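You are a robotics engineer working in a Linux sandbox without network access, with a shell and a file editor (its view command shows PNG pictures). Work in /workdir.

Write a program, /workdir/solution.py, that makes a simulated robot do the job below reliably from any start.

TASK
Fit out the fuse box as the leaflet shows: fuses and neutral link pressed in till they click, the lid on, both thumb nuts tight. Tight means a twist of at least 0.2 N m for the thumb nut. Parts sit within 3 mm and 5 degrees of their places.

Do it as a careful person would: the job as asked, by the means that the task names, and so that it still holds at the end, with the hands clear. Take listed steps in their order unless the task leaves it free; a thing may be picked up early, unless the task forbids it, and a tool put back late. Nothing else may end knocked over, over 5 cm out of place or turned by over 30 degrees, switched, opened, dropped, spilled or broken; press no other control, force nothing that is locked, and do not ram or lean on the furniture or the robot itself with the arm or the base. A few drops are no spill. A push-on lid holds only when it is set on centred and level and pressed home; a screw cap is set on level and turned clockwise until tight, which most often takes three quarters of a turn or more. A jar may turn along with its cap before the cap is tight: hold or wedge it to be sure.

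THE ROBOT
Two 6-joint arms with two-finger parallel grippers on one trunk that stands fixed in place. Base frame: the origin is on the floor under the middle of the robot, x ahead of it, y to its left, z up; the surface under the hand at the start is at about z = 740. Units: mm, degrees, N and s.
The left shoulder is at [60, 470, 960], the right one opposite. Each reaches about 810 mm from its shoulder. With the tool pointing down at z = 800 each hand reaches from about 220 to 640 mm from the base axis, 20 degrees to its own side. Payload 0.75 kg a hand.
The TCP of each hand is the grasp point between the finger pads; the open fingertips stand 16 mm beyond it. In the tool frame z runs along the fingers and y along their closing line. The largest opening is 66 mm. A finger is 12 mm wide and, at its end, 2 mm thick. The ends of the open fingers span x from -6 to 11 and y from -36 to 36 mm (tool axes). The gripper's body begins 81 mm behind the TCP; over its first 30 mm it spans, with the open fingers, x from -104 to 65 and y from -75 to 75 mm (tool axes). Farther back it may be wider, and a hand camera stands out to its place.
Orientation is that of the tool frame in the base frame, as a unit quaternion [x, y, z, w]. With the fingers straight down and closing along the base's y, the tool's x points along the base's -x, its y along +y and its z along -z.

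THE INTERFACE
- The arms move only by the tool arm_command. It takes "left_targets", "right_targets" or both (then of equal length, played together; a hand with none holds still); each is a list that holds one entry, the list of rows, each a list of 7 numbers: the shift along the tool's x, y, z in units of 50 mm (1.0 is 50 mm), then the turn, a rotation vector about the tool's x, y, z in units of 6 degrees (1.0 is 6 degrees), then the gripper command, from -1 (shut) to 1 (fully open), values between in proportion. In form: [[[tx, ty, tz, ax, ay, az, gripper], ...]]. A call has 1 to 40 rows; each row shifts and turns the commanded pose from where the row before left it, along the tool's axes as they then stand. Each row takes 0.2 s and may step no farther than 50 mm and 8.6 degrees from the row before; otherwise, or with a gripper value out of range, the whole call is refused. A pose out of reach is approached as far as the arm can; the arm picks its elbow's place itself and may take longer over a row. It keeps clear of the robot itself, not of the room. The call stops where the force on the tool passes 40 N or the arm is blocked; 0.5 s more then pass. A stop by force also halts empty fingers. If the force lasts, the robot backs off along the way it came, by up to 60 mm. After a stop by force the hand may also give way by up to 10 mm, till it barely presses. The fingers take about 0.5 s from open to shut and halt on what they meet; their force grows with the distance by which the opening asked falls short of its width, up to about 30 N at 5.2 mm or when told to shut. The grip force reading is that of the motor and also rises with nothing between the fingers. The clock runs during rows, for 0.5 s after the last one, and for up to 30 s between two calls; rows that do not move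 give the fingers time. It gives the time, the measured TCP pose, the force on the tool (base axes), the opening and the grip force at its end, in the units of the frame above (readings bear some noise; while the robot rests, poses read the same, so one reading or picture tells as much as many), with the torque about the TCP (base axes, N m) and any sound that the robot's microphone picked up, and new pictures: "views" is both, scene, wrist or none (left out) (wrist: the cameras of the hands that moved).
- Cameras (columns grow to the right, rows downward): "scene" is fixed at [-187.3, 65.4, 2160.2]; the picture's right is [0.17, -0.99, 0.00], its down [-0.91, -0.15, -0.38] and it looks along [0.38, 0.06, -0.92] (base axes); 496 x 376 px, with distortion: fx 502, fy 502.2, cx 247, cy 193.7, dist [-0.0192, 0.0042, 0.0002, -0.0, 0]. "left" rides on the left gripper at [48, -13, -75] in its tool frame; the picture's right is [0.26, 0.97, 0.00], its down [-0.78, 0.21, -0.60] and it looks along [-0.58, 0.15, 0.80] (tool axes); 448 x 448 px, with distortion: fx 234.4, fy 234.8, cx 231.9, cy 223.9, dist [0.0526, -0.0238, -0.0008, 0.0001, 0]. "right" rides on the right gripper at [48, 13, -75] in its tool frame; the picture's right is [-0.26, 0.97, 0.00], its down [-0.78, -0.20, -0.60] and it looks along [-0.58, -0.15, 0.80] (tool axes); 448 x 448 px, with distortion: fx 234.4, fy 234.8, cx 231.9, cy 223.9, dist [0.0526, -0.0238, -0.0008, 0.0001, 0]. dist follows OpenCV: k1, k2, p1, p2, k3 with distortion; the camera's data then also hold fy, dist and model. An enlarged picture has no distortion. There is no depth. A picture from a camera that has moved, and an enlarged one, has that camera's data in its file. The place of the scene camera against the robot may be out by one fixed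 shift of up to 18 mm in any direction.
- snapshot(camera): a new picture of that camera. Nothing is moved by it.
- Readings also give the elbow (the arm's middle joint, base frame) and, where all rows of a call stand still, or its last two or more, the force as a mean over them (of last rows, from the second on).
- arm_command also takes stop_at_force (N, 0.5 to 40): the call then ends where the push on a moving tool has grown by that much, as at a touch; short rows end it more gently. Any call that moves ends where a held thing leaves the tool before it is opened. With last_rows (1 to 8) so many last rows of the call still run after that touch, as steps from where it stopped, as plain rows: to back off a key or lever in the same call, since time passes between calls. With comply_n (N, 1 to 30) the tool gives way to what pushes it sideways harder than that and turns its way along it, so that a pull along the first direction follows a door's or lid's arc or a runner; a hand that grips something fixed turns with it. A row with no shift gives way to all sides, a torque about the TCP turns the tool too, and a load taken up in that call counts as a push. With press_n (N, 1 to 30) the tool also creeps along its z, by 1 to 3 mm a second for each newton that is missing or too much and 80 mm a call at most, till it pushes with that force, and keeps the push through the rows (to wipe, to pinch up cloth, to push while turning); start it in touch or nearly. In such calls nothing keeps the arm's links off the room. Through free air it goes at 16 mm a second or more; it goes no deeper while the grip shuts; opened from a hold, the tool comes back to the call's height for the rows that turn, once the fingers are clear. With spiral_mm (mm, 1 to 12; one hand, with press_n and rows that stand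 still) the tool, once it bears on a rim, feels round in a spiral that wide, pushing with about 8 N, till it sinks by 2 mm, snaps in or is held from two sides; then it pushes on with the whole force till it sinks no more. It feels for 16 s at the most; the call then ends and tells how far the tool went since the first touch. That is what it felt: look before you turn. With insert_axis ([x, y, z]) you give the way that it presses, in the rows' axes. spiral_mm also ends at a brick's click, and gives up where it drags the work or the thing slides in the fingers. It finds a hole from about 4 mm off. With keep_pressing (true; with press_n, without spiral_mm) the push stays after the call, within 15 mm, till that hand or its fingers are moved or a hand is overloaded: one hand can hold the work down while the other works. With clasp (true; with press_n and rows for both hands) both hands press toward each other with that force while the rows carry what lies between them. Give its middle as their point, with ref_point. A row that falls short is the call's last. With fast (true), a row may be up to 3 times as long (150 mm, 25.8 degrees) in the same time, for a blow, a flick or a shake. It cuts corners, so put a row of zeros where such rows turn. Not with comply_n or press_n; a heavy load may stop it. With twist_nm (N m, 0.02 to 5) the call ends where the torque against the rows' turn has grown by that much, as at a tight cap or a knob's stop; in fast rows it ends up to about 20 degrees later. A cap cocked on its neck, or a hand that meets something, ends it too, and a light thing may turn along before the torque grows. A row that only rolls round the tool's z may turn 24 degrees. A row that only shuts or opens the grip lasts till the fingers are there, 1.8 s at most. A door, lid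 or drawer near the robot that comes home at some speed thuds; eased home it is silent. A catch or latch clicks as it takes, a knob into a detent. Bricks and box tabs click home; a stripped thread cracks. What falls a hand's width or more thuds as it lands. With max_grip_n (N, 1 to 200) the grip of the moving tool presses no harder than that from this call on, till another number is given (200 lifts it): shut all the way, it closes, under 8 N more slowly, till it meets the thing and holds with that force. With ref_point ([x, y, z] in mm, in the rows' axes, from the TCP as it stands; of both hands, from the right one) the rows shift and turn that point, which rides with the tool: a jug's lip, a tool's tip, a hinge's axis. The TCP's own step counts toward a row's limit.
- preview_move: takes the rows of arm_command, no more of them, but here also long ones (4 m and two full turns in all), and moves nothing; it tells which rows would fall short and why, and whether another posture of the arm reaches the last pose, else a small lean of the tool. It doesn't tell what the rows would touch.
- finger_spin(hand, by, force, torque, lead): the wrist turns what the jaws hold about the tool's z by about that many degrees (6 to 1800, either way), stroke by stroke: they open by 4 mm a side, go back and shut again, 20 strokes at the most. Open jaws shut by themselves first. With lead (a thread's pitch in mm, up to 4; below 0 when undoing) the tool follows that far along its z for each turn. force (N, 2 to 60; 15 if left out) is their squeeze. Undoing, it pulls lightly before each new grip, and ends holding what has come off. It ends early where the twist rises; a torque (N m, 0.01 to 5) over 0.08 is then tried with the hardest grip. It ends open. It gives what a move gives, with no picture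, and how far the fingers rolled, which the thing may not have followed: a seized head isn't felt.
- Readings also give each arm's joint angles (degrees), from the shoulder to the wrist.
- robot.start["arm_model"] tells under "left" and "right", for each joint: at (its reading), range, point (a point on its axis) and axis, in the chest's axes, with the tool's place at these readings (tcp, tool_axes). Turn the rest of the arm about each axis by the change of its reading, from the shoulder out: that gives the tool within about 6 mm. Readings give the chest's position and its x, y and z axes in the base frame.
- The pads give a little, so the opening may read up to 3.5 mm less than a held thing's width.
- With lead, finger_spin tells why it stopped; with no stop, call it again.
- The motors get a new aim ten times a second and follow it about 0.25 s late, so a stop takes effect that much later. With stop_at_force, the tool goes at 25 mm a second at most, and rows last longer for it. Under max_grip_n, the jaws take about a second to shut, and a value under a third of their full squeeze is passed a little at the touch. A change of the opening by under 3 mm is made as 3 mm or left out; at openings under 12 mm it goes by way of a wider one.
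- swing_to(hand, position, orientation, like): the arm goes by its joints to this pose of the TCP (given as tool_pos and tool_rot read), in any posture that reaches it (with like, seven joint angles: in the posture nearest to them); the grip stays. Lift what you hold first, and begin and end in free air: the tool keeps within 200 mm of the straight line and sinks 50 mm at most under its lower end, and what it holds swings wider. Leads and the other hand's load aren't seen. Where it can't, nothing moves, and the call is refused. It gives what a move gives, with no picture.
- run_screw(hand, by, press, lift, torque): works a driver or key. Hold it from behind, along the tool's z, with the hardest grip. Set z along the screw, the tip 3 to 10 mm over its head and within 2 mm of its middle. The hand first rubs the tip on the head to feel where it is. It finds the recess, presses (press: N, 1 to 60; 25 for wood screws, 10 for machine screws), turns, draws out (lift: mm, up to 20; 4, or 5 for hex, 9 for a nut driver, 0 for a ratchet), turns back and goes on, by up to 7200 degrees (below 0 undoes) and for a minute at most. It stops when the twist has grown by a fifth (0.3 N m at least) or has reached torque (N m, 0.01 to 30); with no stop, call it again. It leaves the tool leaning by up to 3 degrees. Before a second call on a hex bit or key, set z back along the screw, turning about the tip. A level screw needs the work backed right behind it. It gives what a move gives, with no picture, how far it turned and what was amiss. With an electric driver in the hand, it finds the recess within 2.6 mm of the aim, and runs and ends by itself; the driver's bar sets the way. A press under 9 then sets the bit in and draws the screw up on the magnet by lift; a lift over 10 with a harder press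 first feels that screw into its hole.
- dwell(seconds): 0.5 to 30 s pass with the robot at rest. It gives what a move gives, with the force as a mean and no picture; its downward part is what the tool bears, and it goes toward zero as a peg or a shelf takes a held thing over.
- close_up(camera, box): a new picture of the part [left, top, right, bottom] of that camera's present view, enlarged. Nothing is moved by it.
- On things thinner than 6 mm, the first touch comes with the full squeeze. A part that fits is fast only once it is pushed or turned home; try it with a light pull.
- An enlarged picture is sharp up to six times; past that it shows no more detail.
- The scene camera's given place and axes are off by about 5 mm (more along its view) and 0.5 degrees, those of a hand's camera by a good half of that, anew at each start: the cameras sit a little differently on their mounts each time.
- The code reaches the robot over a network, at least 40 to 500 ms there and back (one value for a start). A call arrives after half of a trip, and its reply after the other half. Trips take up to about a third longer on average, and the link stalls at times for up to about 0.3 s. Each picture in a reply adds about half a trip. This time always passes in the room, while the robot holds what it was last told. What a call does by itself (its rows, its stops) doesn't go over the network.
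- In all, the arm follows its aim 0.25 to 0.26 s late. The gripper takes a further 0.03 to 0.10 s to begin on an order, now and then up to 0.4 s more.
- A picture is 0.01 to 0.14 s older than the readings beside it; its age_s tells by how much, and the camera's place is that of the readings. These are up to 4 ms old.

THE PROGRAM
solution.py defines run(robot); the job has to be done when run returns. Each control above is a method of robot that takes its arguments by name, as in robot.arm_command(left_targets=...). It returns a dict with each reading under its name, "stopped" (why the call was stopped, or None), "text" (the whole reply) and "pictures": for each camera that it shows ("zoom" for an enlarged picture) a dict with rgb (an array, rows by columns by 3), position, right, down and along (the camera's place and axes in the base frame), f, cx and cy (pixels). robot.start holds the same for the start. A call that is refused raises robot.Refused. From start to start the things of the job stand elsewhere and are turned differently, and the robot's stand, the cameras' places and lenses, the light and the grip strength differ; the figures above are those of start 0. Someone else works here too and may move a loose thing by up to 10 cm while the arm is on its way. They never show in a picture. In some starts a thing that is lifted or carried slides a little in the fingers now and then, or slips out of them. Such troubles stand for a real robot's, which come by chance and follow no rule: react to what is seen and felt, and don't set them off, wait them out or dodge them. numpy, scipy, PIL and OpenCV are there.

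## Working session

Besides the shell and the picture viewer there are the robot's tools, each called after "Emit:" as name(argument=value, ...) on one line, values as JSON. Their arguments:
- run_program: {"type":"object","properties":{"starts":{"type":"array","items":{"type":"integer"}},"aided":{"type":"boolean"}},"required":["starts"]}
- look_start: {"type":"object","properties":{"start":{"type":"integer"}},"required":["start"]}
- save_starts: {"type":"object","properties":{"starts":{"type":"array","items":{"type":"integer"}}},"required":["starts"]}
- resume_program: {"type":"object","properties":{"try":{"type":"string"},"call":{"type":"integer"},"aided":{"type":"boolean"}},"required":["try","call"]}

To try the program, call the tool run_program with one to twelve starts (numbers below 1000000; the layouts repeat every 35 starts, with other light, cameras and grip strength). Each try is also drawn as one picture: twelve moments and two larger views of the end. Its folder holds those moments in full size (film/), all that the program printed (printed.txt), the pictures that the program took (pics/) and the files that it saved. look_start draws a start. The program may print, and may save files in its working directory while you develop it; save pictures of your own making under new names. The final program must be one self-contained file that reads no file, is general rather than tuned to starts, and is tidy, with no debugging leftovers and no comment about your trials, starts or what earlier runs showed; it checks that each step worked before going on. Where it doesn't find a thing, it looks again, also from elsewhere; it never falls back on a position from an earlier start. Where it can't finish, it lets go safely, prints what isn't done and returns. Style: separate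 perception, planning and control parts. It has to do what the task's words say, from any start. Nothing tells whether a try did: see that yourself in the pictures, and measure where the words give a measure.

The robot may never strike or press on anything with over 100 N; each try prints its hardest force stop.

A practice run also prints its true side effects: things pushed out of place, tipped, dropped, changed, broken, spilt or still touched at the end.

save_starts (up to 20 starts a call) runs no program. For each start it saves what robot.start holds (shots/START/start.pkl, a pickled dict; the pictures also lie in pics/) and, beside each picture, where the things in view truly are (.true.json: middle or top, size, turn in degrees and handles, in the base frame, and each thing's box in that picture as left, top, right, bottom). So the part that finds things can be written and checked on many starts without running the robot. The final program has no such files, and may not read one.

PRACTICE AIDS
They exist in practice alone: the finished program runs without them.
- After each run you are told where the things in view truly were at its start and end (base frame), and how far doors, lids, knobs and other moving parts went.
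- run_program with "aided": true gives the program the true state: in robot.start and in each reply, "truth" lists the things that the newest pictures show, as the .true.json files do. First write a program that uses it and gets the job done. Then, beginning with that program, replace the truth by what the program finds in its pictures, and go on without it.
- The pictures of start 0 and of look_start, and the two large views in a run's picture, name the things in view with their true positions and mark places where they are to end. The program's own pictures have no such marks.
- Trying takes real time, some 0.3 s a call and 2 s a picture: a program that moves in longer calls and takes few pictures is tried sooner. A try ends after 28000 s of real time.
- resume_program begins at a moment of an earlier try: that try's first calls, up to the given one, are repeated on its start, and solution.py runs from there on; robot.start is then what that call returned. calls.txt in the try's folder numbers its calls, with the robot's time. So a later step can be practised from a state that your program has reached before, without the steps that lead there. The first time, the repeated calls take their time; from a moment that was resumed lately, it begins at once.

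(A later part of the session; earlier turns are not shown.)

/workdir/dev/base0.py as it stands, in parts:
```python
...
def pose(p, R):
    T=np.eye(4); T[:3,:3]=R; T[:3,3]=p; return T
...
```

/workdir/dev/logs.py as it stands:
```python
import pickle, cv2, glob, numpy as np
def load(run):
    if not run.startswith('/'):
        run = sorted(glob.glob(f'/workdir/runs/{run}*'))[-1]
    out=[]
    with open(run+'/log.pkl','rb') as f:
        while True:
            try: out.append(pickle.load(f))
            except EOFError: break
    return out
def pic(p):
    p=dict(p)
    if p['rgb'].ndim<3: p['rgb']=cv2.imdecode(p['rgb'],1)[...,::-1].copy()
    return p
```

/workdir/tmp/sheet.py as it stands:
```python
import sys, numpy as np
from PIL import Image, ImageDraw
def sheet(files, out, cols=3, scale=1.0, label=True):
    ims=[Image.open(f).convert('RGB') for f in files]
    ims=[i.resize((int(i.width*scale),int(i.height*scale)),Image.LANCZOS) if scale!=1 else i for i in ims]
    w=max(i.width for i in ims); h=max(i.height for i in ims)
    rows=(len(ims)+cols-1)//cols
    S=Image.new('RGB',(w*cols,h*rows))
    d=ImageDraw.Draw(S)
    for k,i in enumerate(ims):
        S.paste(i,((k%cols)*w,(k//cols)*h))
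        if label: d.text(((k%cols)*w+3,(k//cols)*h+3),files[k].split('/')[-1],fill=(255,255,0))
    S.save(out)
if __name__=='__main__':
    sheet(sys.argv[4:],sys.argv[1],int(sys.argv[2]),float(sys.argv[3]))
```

View /workdir/tmp/a.png

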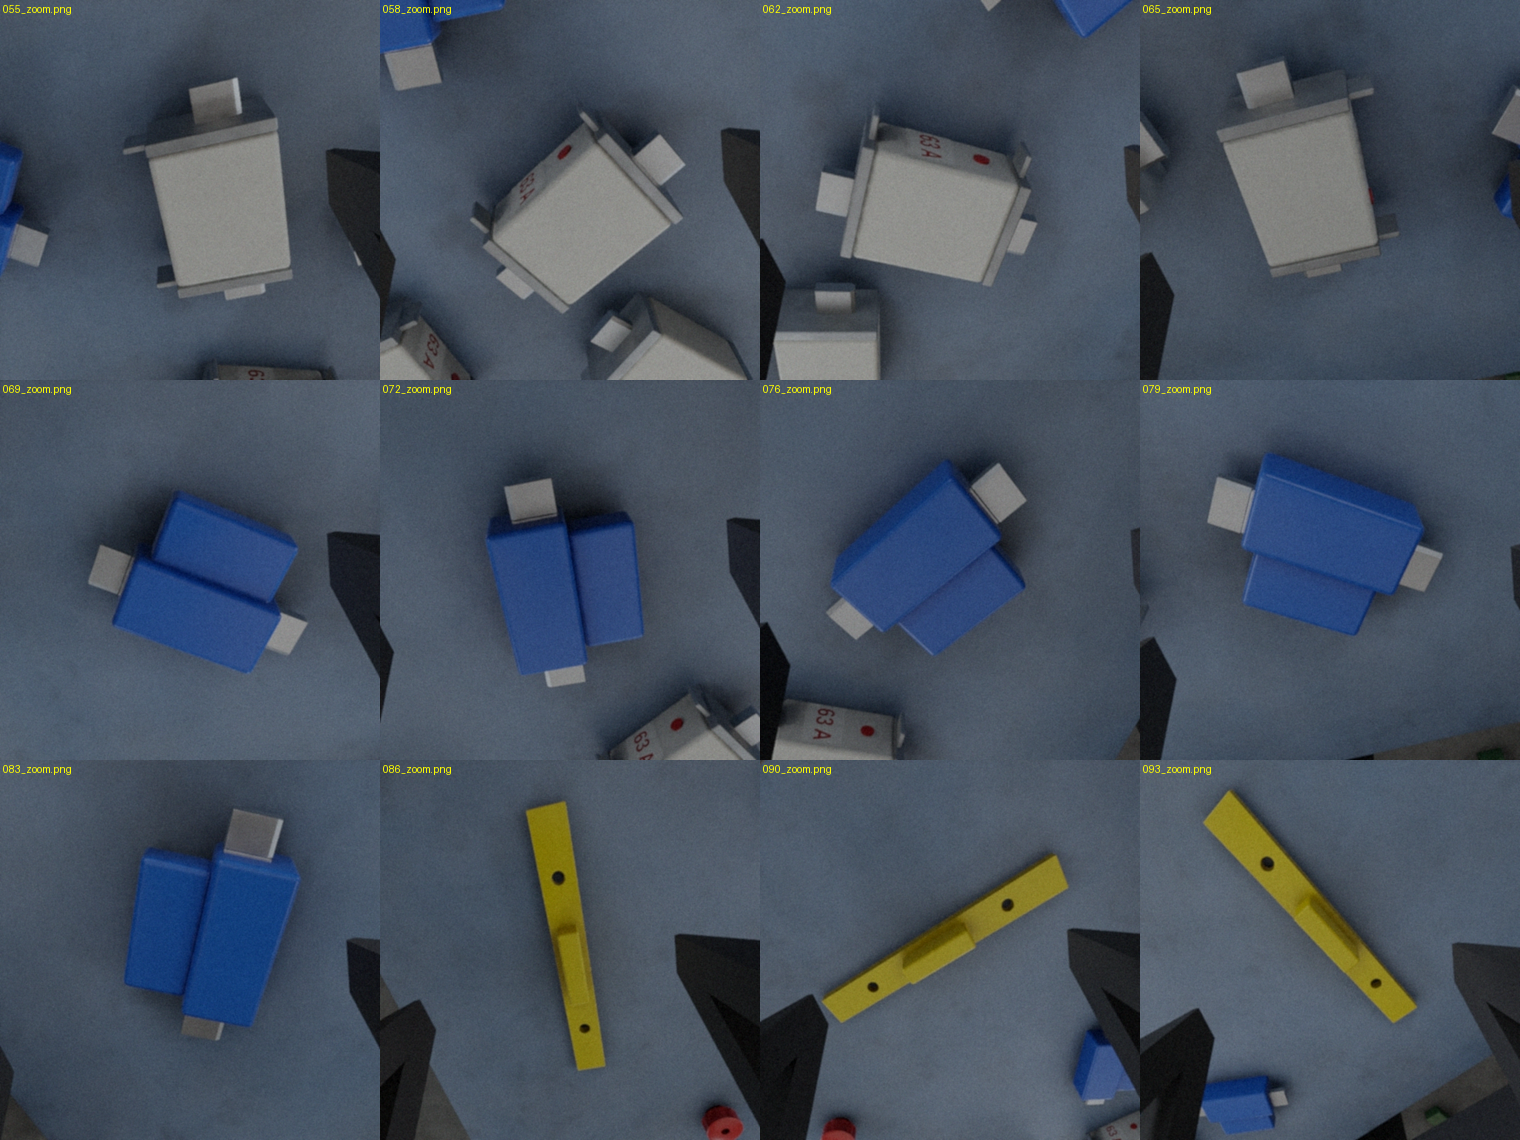

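View /workdir/tmp/b.png

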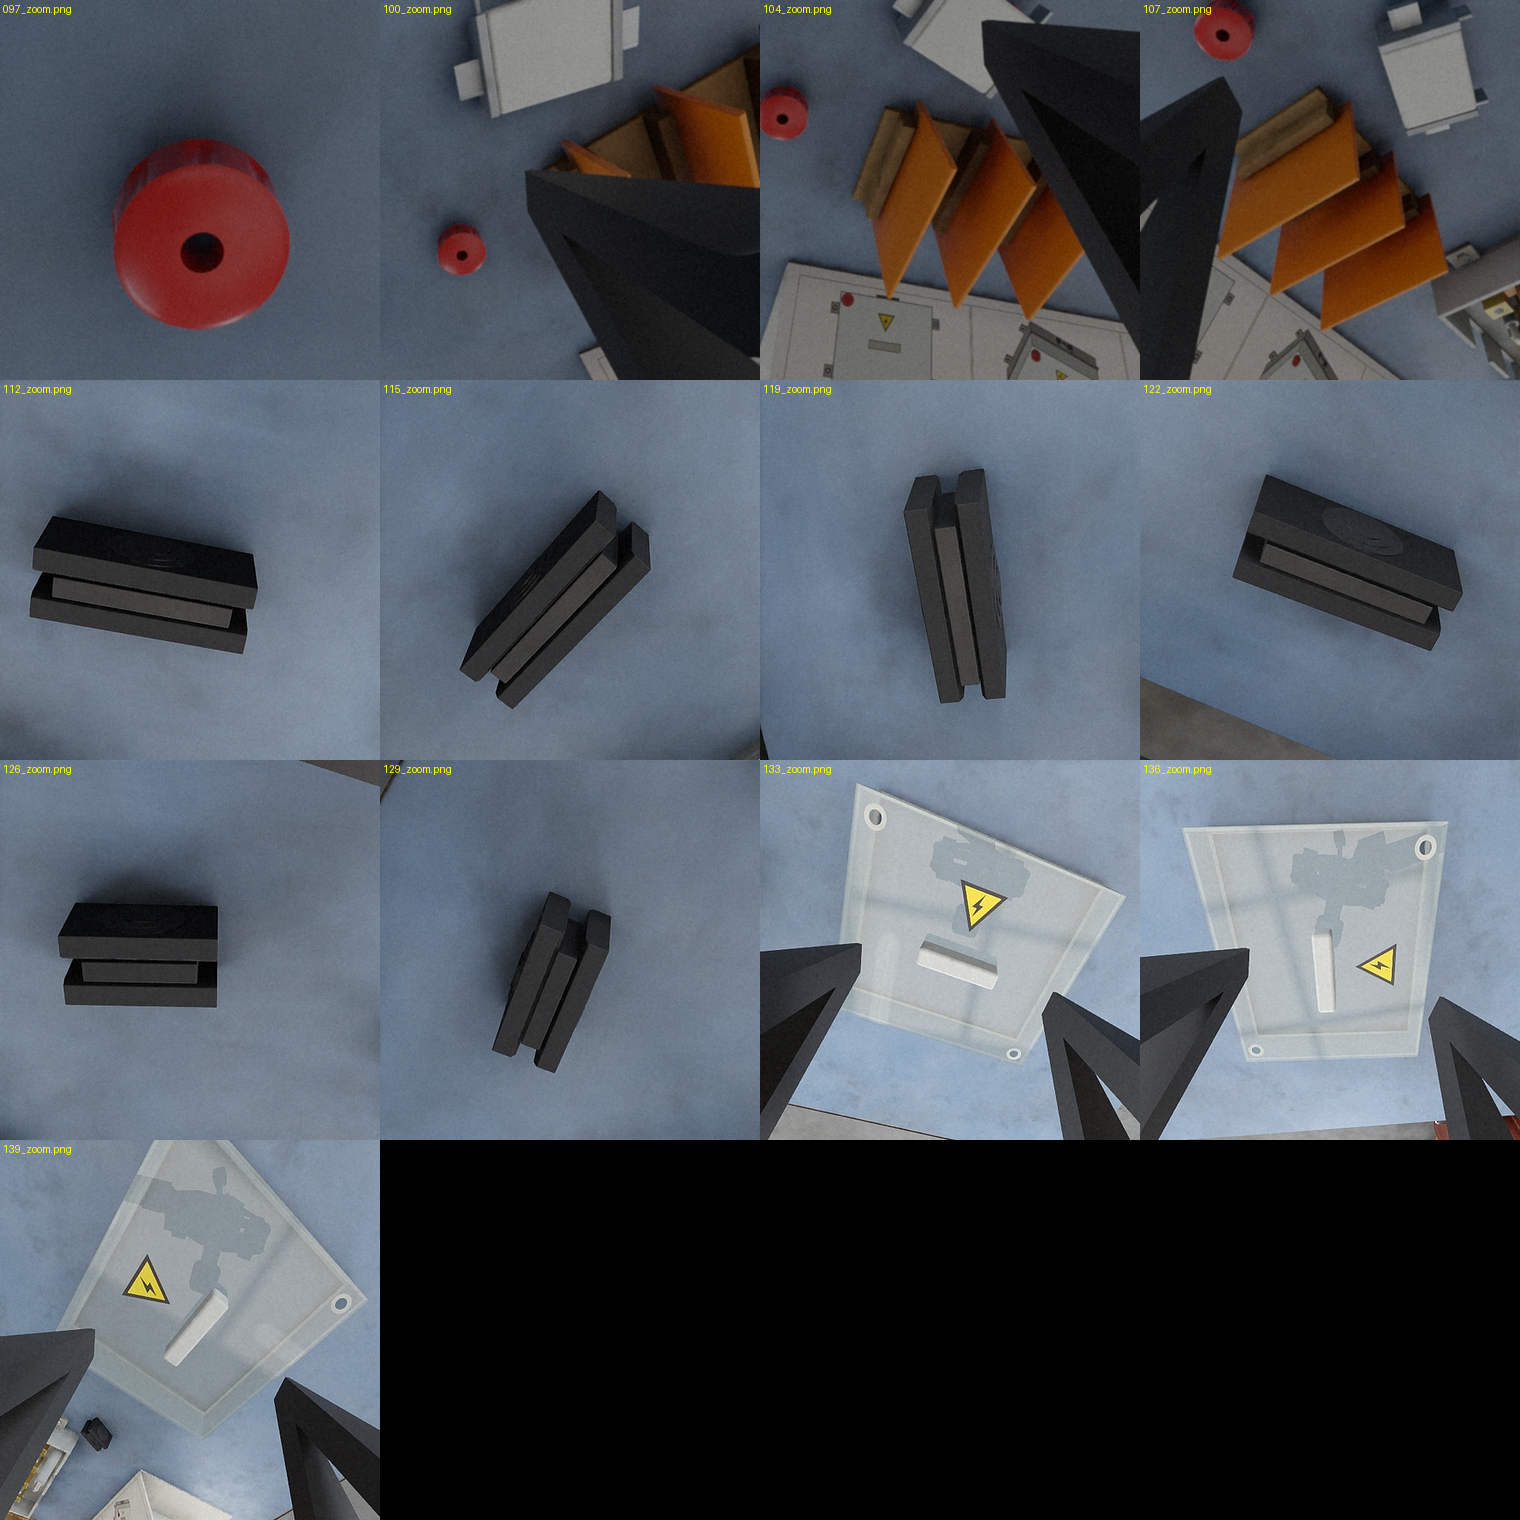

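```bash
cd /workdir; cat > dev/m1.py <<'EOF'
import sys; sys.path.insert(0,'/workdir/dev')
from logs import *; from base0 import *
import json
from PIL import Image
# pixel convention: align full and zoom pictures
log=load('004')
pics=[]
for n,name,kw,r in log[1:]:
    for k,p in (r.get('pictures') or {}).items(): pics.append((k,pic(p),kw))
for k,p,kw in pics[:4]: print(k,kw.get('box'),{a:b for a,b in p.items() if a!='rgb'})
full=pics[0][1]
for k,z,kw in pics[1:4]:
    H,W=z['rgb'].shape[:2]
    u,v=np.meshgrid(np.arange(W),np.arange(H)); x=(u-z['cx'])/z['f']; y=(v-z['cy'])/z['f']
    k1,k2,p1,p2,k3=full['dist']; r2=x*x+y*y; s=1+k1*r2+k2*r2*r2
    mx=(x*s+2*p1*x*y+p2*(r2+2*x*x))*full['f']+full['cx']; my=(y*s+p1*(r2+2*y*y)+2*p2*x*y)*full['fy']+full['cy']
    w=cv2.remap(full['rgb'],mx.astype('f4'),my.astype('f4'),cv2.INTER_CUBIC)
    a=cv2.cvtColor(w,cv2.COLOR_RGB2GRAY).astype('f4'); b=cv2.GaussianBlur(cv2.cvtColor(z['rgb'],cv2.COLOR_RGB2GRAY).astype('f4'),(0,0),1.2)
    M=np.eye(2,3,dtype='f4'); cc,M=cv2.findTransformECC(a,b,M,cv2.MOTION_AFFINE,(3,100,1e-7),None,1)
    print(cc,M@[224,224,1]-[224,224],np.round(M[:,:2].ravel()*1000), z['f']/full['f'])
# terminal centres
def blobs(p):
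    im=p['rgb'].astype(float); r,g,b=im[...,0],im[...,1],im[...,2]
    m=((g-b>0.25*g)&(g>0.72*r)&(g>70)).astype(np.uint8)
    m=cv2.morphologyEx(m,cv2.MORPH_OPEN,np.ones((2,2)))
    cs,h=cv2.findContours(m,cv2.RETR_CCOMP,cv2.CHAIN_APPROX_NONE); out=[]
    for c,hh in zip(cs,h[0]):
        if hh[3]>=0 and cv2.contourArea(c)>8:
            M=cv2.moments(c); out.append((M['m10']/M['m00'],M['m01']/M['m00'],M['m00']))
    return np.array(out)
z=json.load(open('/workdir/runs/003_start0/pics/016_zoom.json')); z['rgb']=np.array(Image.open('/workdir/runs/003_start0/pics/016_zoom.png').convert('RGB'))
def back(p,uv,h):
    uv=np.array(uv,float).reshape(-1,2)
    d=np.array(p['along'])+np.outer((uv[:,0]-p['cx'])/p['f'],p['right'])+np.outer((uv[:,1]-p['cy'])/p['f'],p['down'])
    return np.array(p['position'])+d*((h-p['position'][2])/d[:,2])[:,None]
b=blobs(z); print(b); P=back(z,b[:,:2],764); c=P.mean(0); print(c); print(P-c)
print('walls',back(z,[(629-496,40),(919-496,84),(875-496,332),(568-496,281)],774)-c)
print('posts',back(z,[(637-496,20),(855-496,275)],840)-c)
print('pegs',back(z,[(695-496,95),(829-496,116),(662-496,245),(800-496,266)],790)-c)
print('notch',back(z,[(710-496,53),(751-496,59),(799-496,66),(840-496,73),(688-496,301),(753-496,312)],774)-c)
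print('tabs',back(z,[(604-496,96),(925-496,146),(567-496,248),(896-496,301)],748)-c)
print('guides',back(z,[(692-496,124),(758-496,134),(826-496,145),(667-496,227),(736-496,238),(805-496,249)],770)-c)
EOF
python3 dev/m1.py
```

```text
left None {'position': array([362.1, 206.8, 950.9]), 'right': array([-0.27,  0.96,  0.01]), 'down': array([0.78, 0.21, 0.59]), 'along': array([ 0.57,  0.17, -0.8 ]), 'f': 234.4, 'cx': 231.9, 'cy': 223.9, 'fy': 234.8, 'dist': array([ 0.05, -0.02, -0.  ,  0.  ,  0.  ]), 'model': 'radial', 'age_s': 0.034}
zoom [60, 0, 260, 200] {'position': array([362. , 206.5, 950.9]), 'right': array([-0.27,  0.96,  0.01]), 'down': array([0.78, 0.21, 0.59]), 'along': array([ 0.57,  0.17, -0.8 ]), 'f': 534.6, 'cx': 384.0, 'cy': 498.0, 'age_s': 0.033}
zoom [220, 0, 420, 200] {'position': array([362. , 206.5, 951. ]), 'right': array([-0.27,  0.96,  0.01]), 'down': array([0.78, 0.21, 0.59]), 'along': array([ 0.57,  0.17, -0.8 ]), 'f': 536.9, 'cx': 27.0, 'cy': 499.3, 'age_s': 0.032}
zoom [130, 130, 330, 330] {'position': array([362. , 206.4, 951. ]), 'right': array([-0.27,  0.96,  0.01]), 'down': array([0.78, 0.21, 0.59]), 'along': array([ 0.57,  0.17, -0.8 ]), 'f': 529.6, 'cx': 228.1, 'cy': 210.2, 'age_s': 0.034}
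0.965493581236831 [1.34 1.42] [999.  -0.   2. 997.] 2.2807167235494883
0.9691294960385708 [1.08 1.27] [998.   0.  -1. 998.] 2.2905290102389078
0.9874985280191269 [1.45 0.8 ] [998.  -1.  -1. 999.] 2.25938566552901
[[338.8  277.61  67.  ]
 [269.59 266.44  64.5 ]
 [200.7  255.24  64.5 ]
 [132.06 244.3   70.  ]
 [367.87 126.65  62.5 ]
 [300.74 116.06  58.  ]
 [233.59 105.46  59.  ]
 [166.86  94.91  64.5 ]]
[407.   261.69 764.  ]
[[-57.78 -71.48   0.  ]
 [-57.53 -23.7    0.  ]
 [-57.24  24.06   0.  ]
 [-57.09  71.81   0.  ]
 [ 56.96 -71.76   0.  ]
 [ 57.25 -24.12   0.  ]
 [ 57.56  23.72   0.  ]
 [ 57.87  71.48   0.  ]]
walls [[  91.38  101.81   10.  ]
 [  91.1  -105.04   10.  ]
 [ -95.52 -105.56   10.  ]
 [ -93.74  104.13   10.  ]]
posts [[ 74.44  85.48  76.  ]
 [-83.07 -90.73  76.  ]]
pegs [[ 49.32  44.65  26.  ]
 [ 48.83 -49.14  26.  ]
 [-63.83  44.31  26.  ]
 [-63.42 -49.48  26.  ]]
notch [[ 90.75  43.57  10.  ]
 [ 90.88  14.29  10.  ]
 [ 91.06 -19.9   10.  ]
 [ 90.42 -49.17  10.  ]
 [-94.49  21.68  10.  ]
 [-95.01 -22.74  10.  ]]
tabs [[  57.58  115.55  -16.  ]
 [  56.72 -115.24  -16.  ]
 [ -60.6   115.81  -16.  ]
 [ -61.6  -114.23  -16.  ]]
guides [[ 36.39  45.78   6.  ]
 [ 36.45  -0.87   6.  ]
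 [ 35.99 -48.84   6.  ]
 [-42.53  47.17   6.  ]
 [-42.71  -0.74   6.  ]
 [-42.89 -48.44   6.  ]]
```

```bash
cd /workdir; P=runs/004_start0/pics; python3 tmp/sheet.py tmp/a.png 2 1.6 $P/123_zoom.png $P/124_zoom.png $P/125_zoom.png $P/130_zoom.png
```

```text
(no output)
```

View /workdir/tmp/a.png

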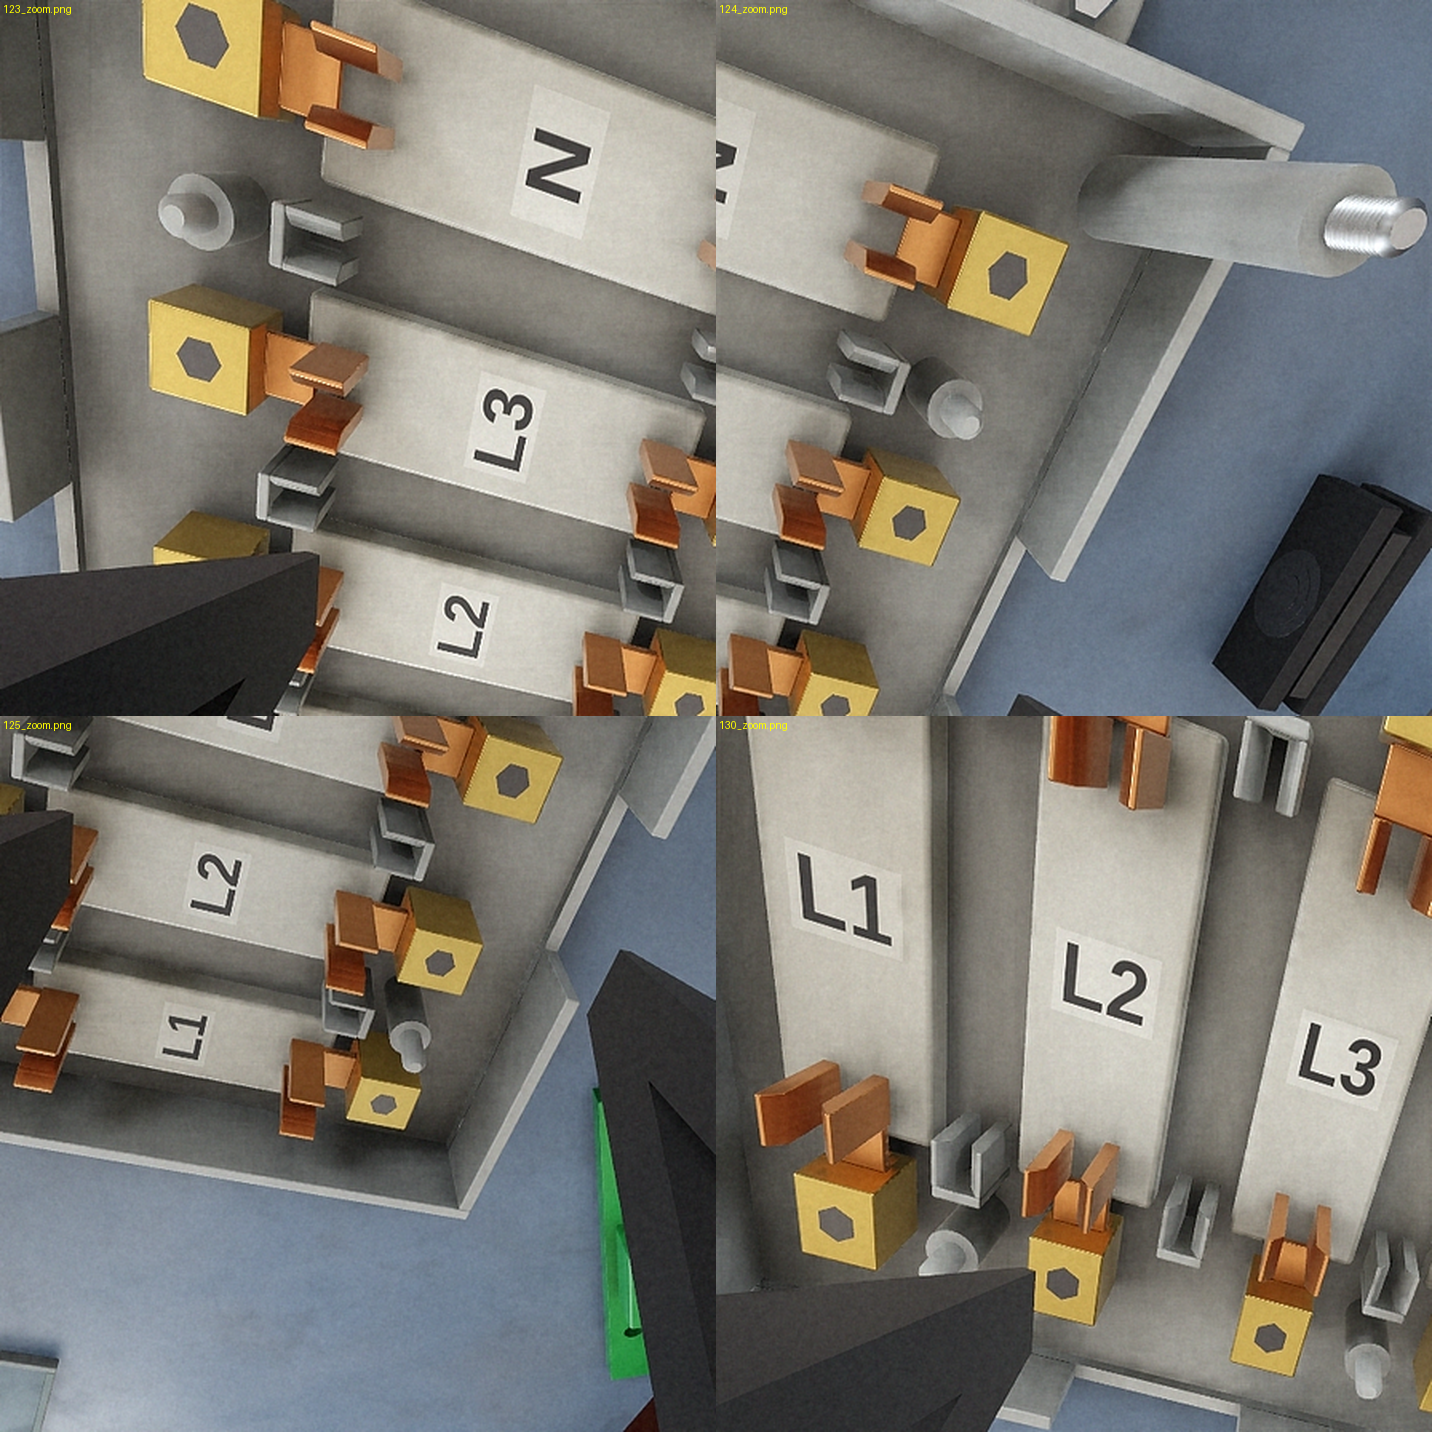

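```bash
cd /workdir; cat > dev/m2.py <<'EOF'
import sys; sys.path.insert(0,'/workdir/dev')
from logs import *; from base0 import *
import json,pickle
from PIL import Image
def ld(f):
    z=json.load(open(f+'.json')); z['rgb']=np.array(Image.open(f+'.png').convert('RGB')); return z
P='/workdir/runs/003_start0/pics/'
full=ld(P+'004_scene')
for k in ('005','016','018','019','020'):
    z=ld(P+k+'_zoom')
    H,W=z['rgb'].shape[:2]
    u,v=np.meshgrid(np.arange(W),np.arange(H)); x=(u-z['cx'])/z['f']; y=(v-z['cy'])/z['f']
    k1,k2,p1,p2,k3=full['dist']; r2=x*x+y*y; s=1+k1*r2+k2*r2*r2
    mx=(x*s+2*p1*x*y+p2*(r2+2*x*x))*full['f']+full['cx']; my=(y*s+p1*(r2+2*y*y)+2*p2*x*y)*full['fy']+full['cy']
    w=cv2.remap(full['rgb'],mx.astype('f4'),my.astype('f4'),cv2.INTER_CUBIC); s=z['f']/full['f']
    a=cv2.cvtColor(w,cv2.COLOR_RGB2GRAY).astype('f4'); b=cv2.GaussianBlur(cv2.cvtColor(z['rgb'],cv2.COLOR_RGB2GRAY).astype('f4'),(0,0),s*.7)
    M=np.eye(2,3,dtype='f4'); cc,M=cv2.findTransformECC(a,b,M,cv2.MOTION_AFFINE,(3,100,1e-7),None,1)
    print(round(cc,3),M@[W/2,H/2,1]-[W/2,H/2],np.round(M[:,:2].ravel()*1000), s, (s-1)/2)
for i in range(6):
    s=pickle.load(open(f'/workdir/shots/{i}/start.pkl','rb'))
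    for side in ('left','right'):
        T=pose(s[side+'_tool_pos'],Rot.from_quat(s[side+'_tool_rot']).as_matrix()); p=s['pictures'][side]
        C=pose(p['position'],np.c_[p['right'],p['down'],p['along']]); M=np.linalg.inv(T)@C
        print(i,side,M[:3,3],np.round(M[:3,2]*1000),np.round(M[:3,0]*1000),p['f'],p['cx'],p['cy'],p['dist']*100)
    p=s['pictures']['scene']; print(p['cx'],p['cy'],p['dist']*100)
EOF
python3 dev/m2.py
```

```text
0.981 [0.84 0.59] [999.  -0.   0. 998.] 3.114940239043825 1.0574701195219125
0.964 [1.43 1.69] [999.  -0.  -0. 997.] 4.409960159362551 1.7049800796812753
0.981 [1.38 1.56] [998.   3.  -1. 999.] 4.409960159362551 1.7049800796812753
0.984 [1.39 1.34] [ 998.    0.    0. 1000.] 4.392828685258964 1.696414342629482
0.983 [1.2  1.14] [1000.    2.    0. 1000.] 3.5386454183266935 1.2693227091633468
0 left [ 47.93 -13.61 -73.5 ] [-576.  153.  803.] [257. 967.  -1.] 234.4 231.9 223.9 [ 5.26 -2.38 -0.08  0.01  0.  ]
0 right [ 48.05  12.29 -74.68] [-576. -152.  803.] [-255.  967.    0.] 234.4 231.9 223.9 [ 5.26 -2.38 -0.08  0.01  0.  ]
247.0 193.7 [-1.92  0.42  0.02 -0.    0.  ]
1 left [ 49.09 -12.67 -73.39] [-576.  153.  803.] [256. 967.  -1.] 234.4 231.9 223.9 [ 5.26 -2.38 -0.08  0.01  0.  ]
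1 right [ 49.02  12.95 -74.74] [-576. -153.  803.] [-257.  967.   -1.] 234.4 231.9 223.9 [ 5.26 -2.38 -0.08  0.01  0.  ]
247.0 193.7 [-1.92  0.42  0.02 -0.    0.  ]
2 left [ 48.03 -13.55 -73.47] [-576.  152.  803.] [255. 967.  -1.] 234.4 231.9 223.9 [ 5.26 -2.38 -0.08  0.01  0.  ]
2 right [ 47.95  12.09 -74.57] [-575. -153.  804.] [-258.  966.   -0.] 234.4 231.9 223.9 [ 5.26 -2.38 -0.08  0.01  0.  ]
247.0 193.7 [-1.92  0.42  0.02 -0.    0.  ]
3 left [ 48.31 -11.95 -73.7 ] [-576.  156.  803.] [257. 966.  -3.] 234.4 231.9 223.9 [ 5.26 -2.38 -0.08  0.01  0.  ]
3 right [ 48.07  13.24 -74.8 ] [-575. -152.  804.] [-256.  967.   -1.] 234.4 231.9 223.9 [ 5.26 -2.38 -0.08  0.01  0.  ]
247.0 193.7 [-1.92  0.42  0.02 -0.    0.  ]
4 left [ 49.01 -13.06 -73.5 ] [-577.  156.  801.] [258. 966.  -2.] 234.4 231.9 223.9 [ 5.26 -2.38 -0.08  0.01  0.  ]
4 right [ 48.82  12.5  -74.56] [-577. -150.  803.] [-255.  967.   -3.] 234.4 231.9 223.9 [ 5.26 -2.38 -0.08  0.01  0.  ]
247.0 193.7 [-1.92  0.42  0.02 -0.    0.  ]
5 left [ 48.81 -12.2  -73.92] [-578.  152.  802.] [256. 966.   2.] 234.4 231.9 223.9 [ 5.26 -2.38 -0.08  0.01  0.  ]
5 right [ 48.62  13.15 -74.74] [-578. -153.  802.] [-256.  967.    0.] 234.4 231.9 223.9 [ 5.26 -2.38 -0.08  0.01  0.  ]
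247.0 193.7 [-1.92  0.42  0.02 -0.    0.  ]
```

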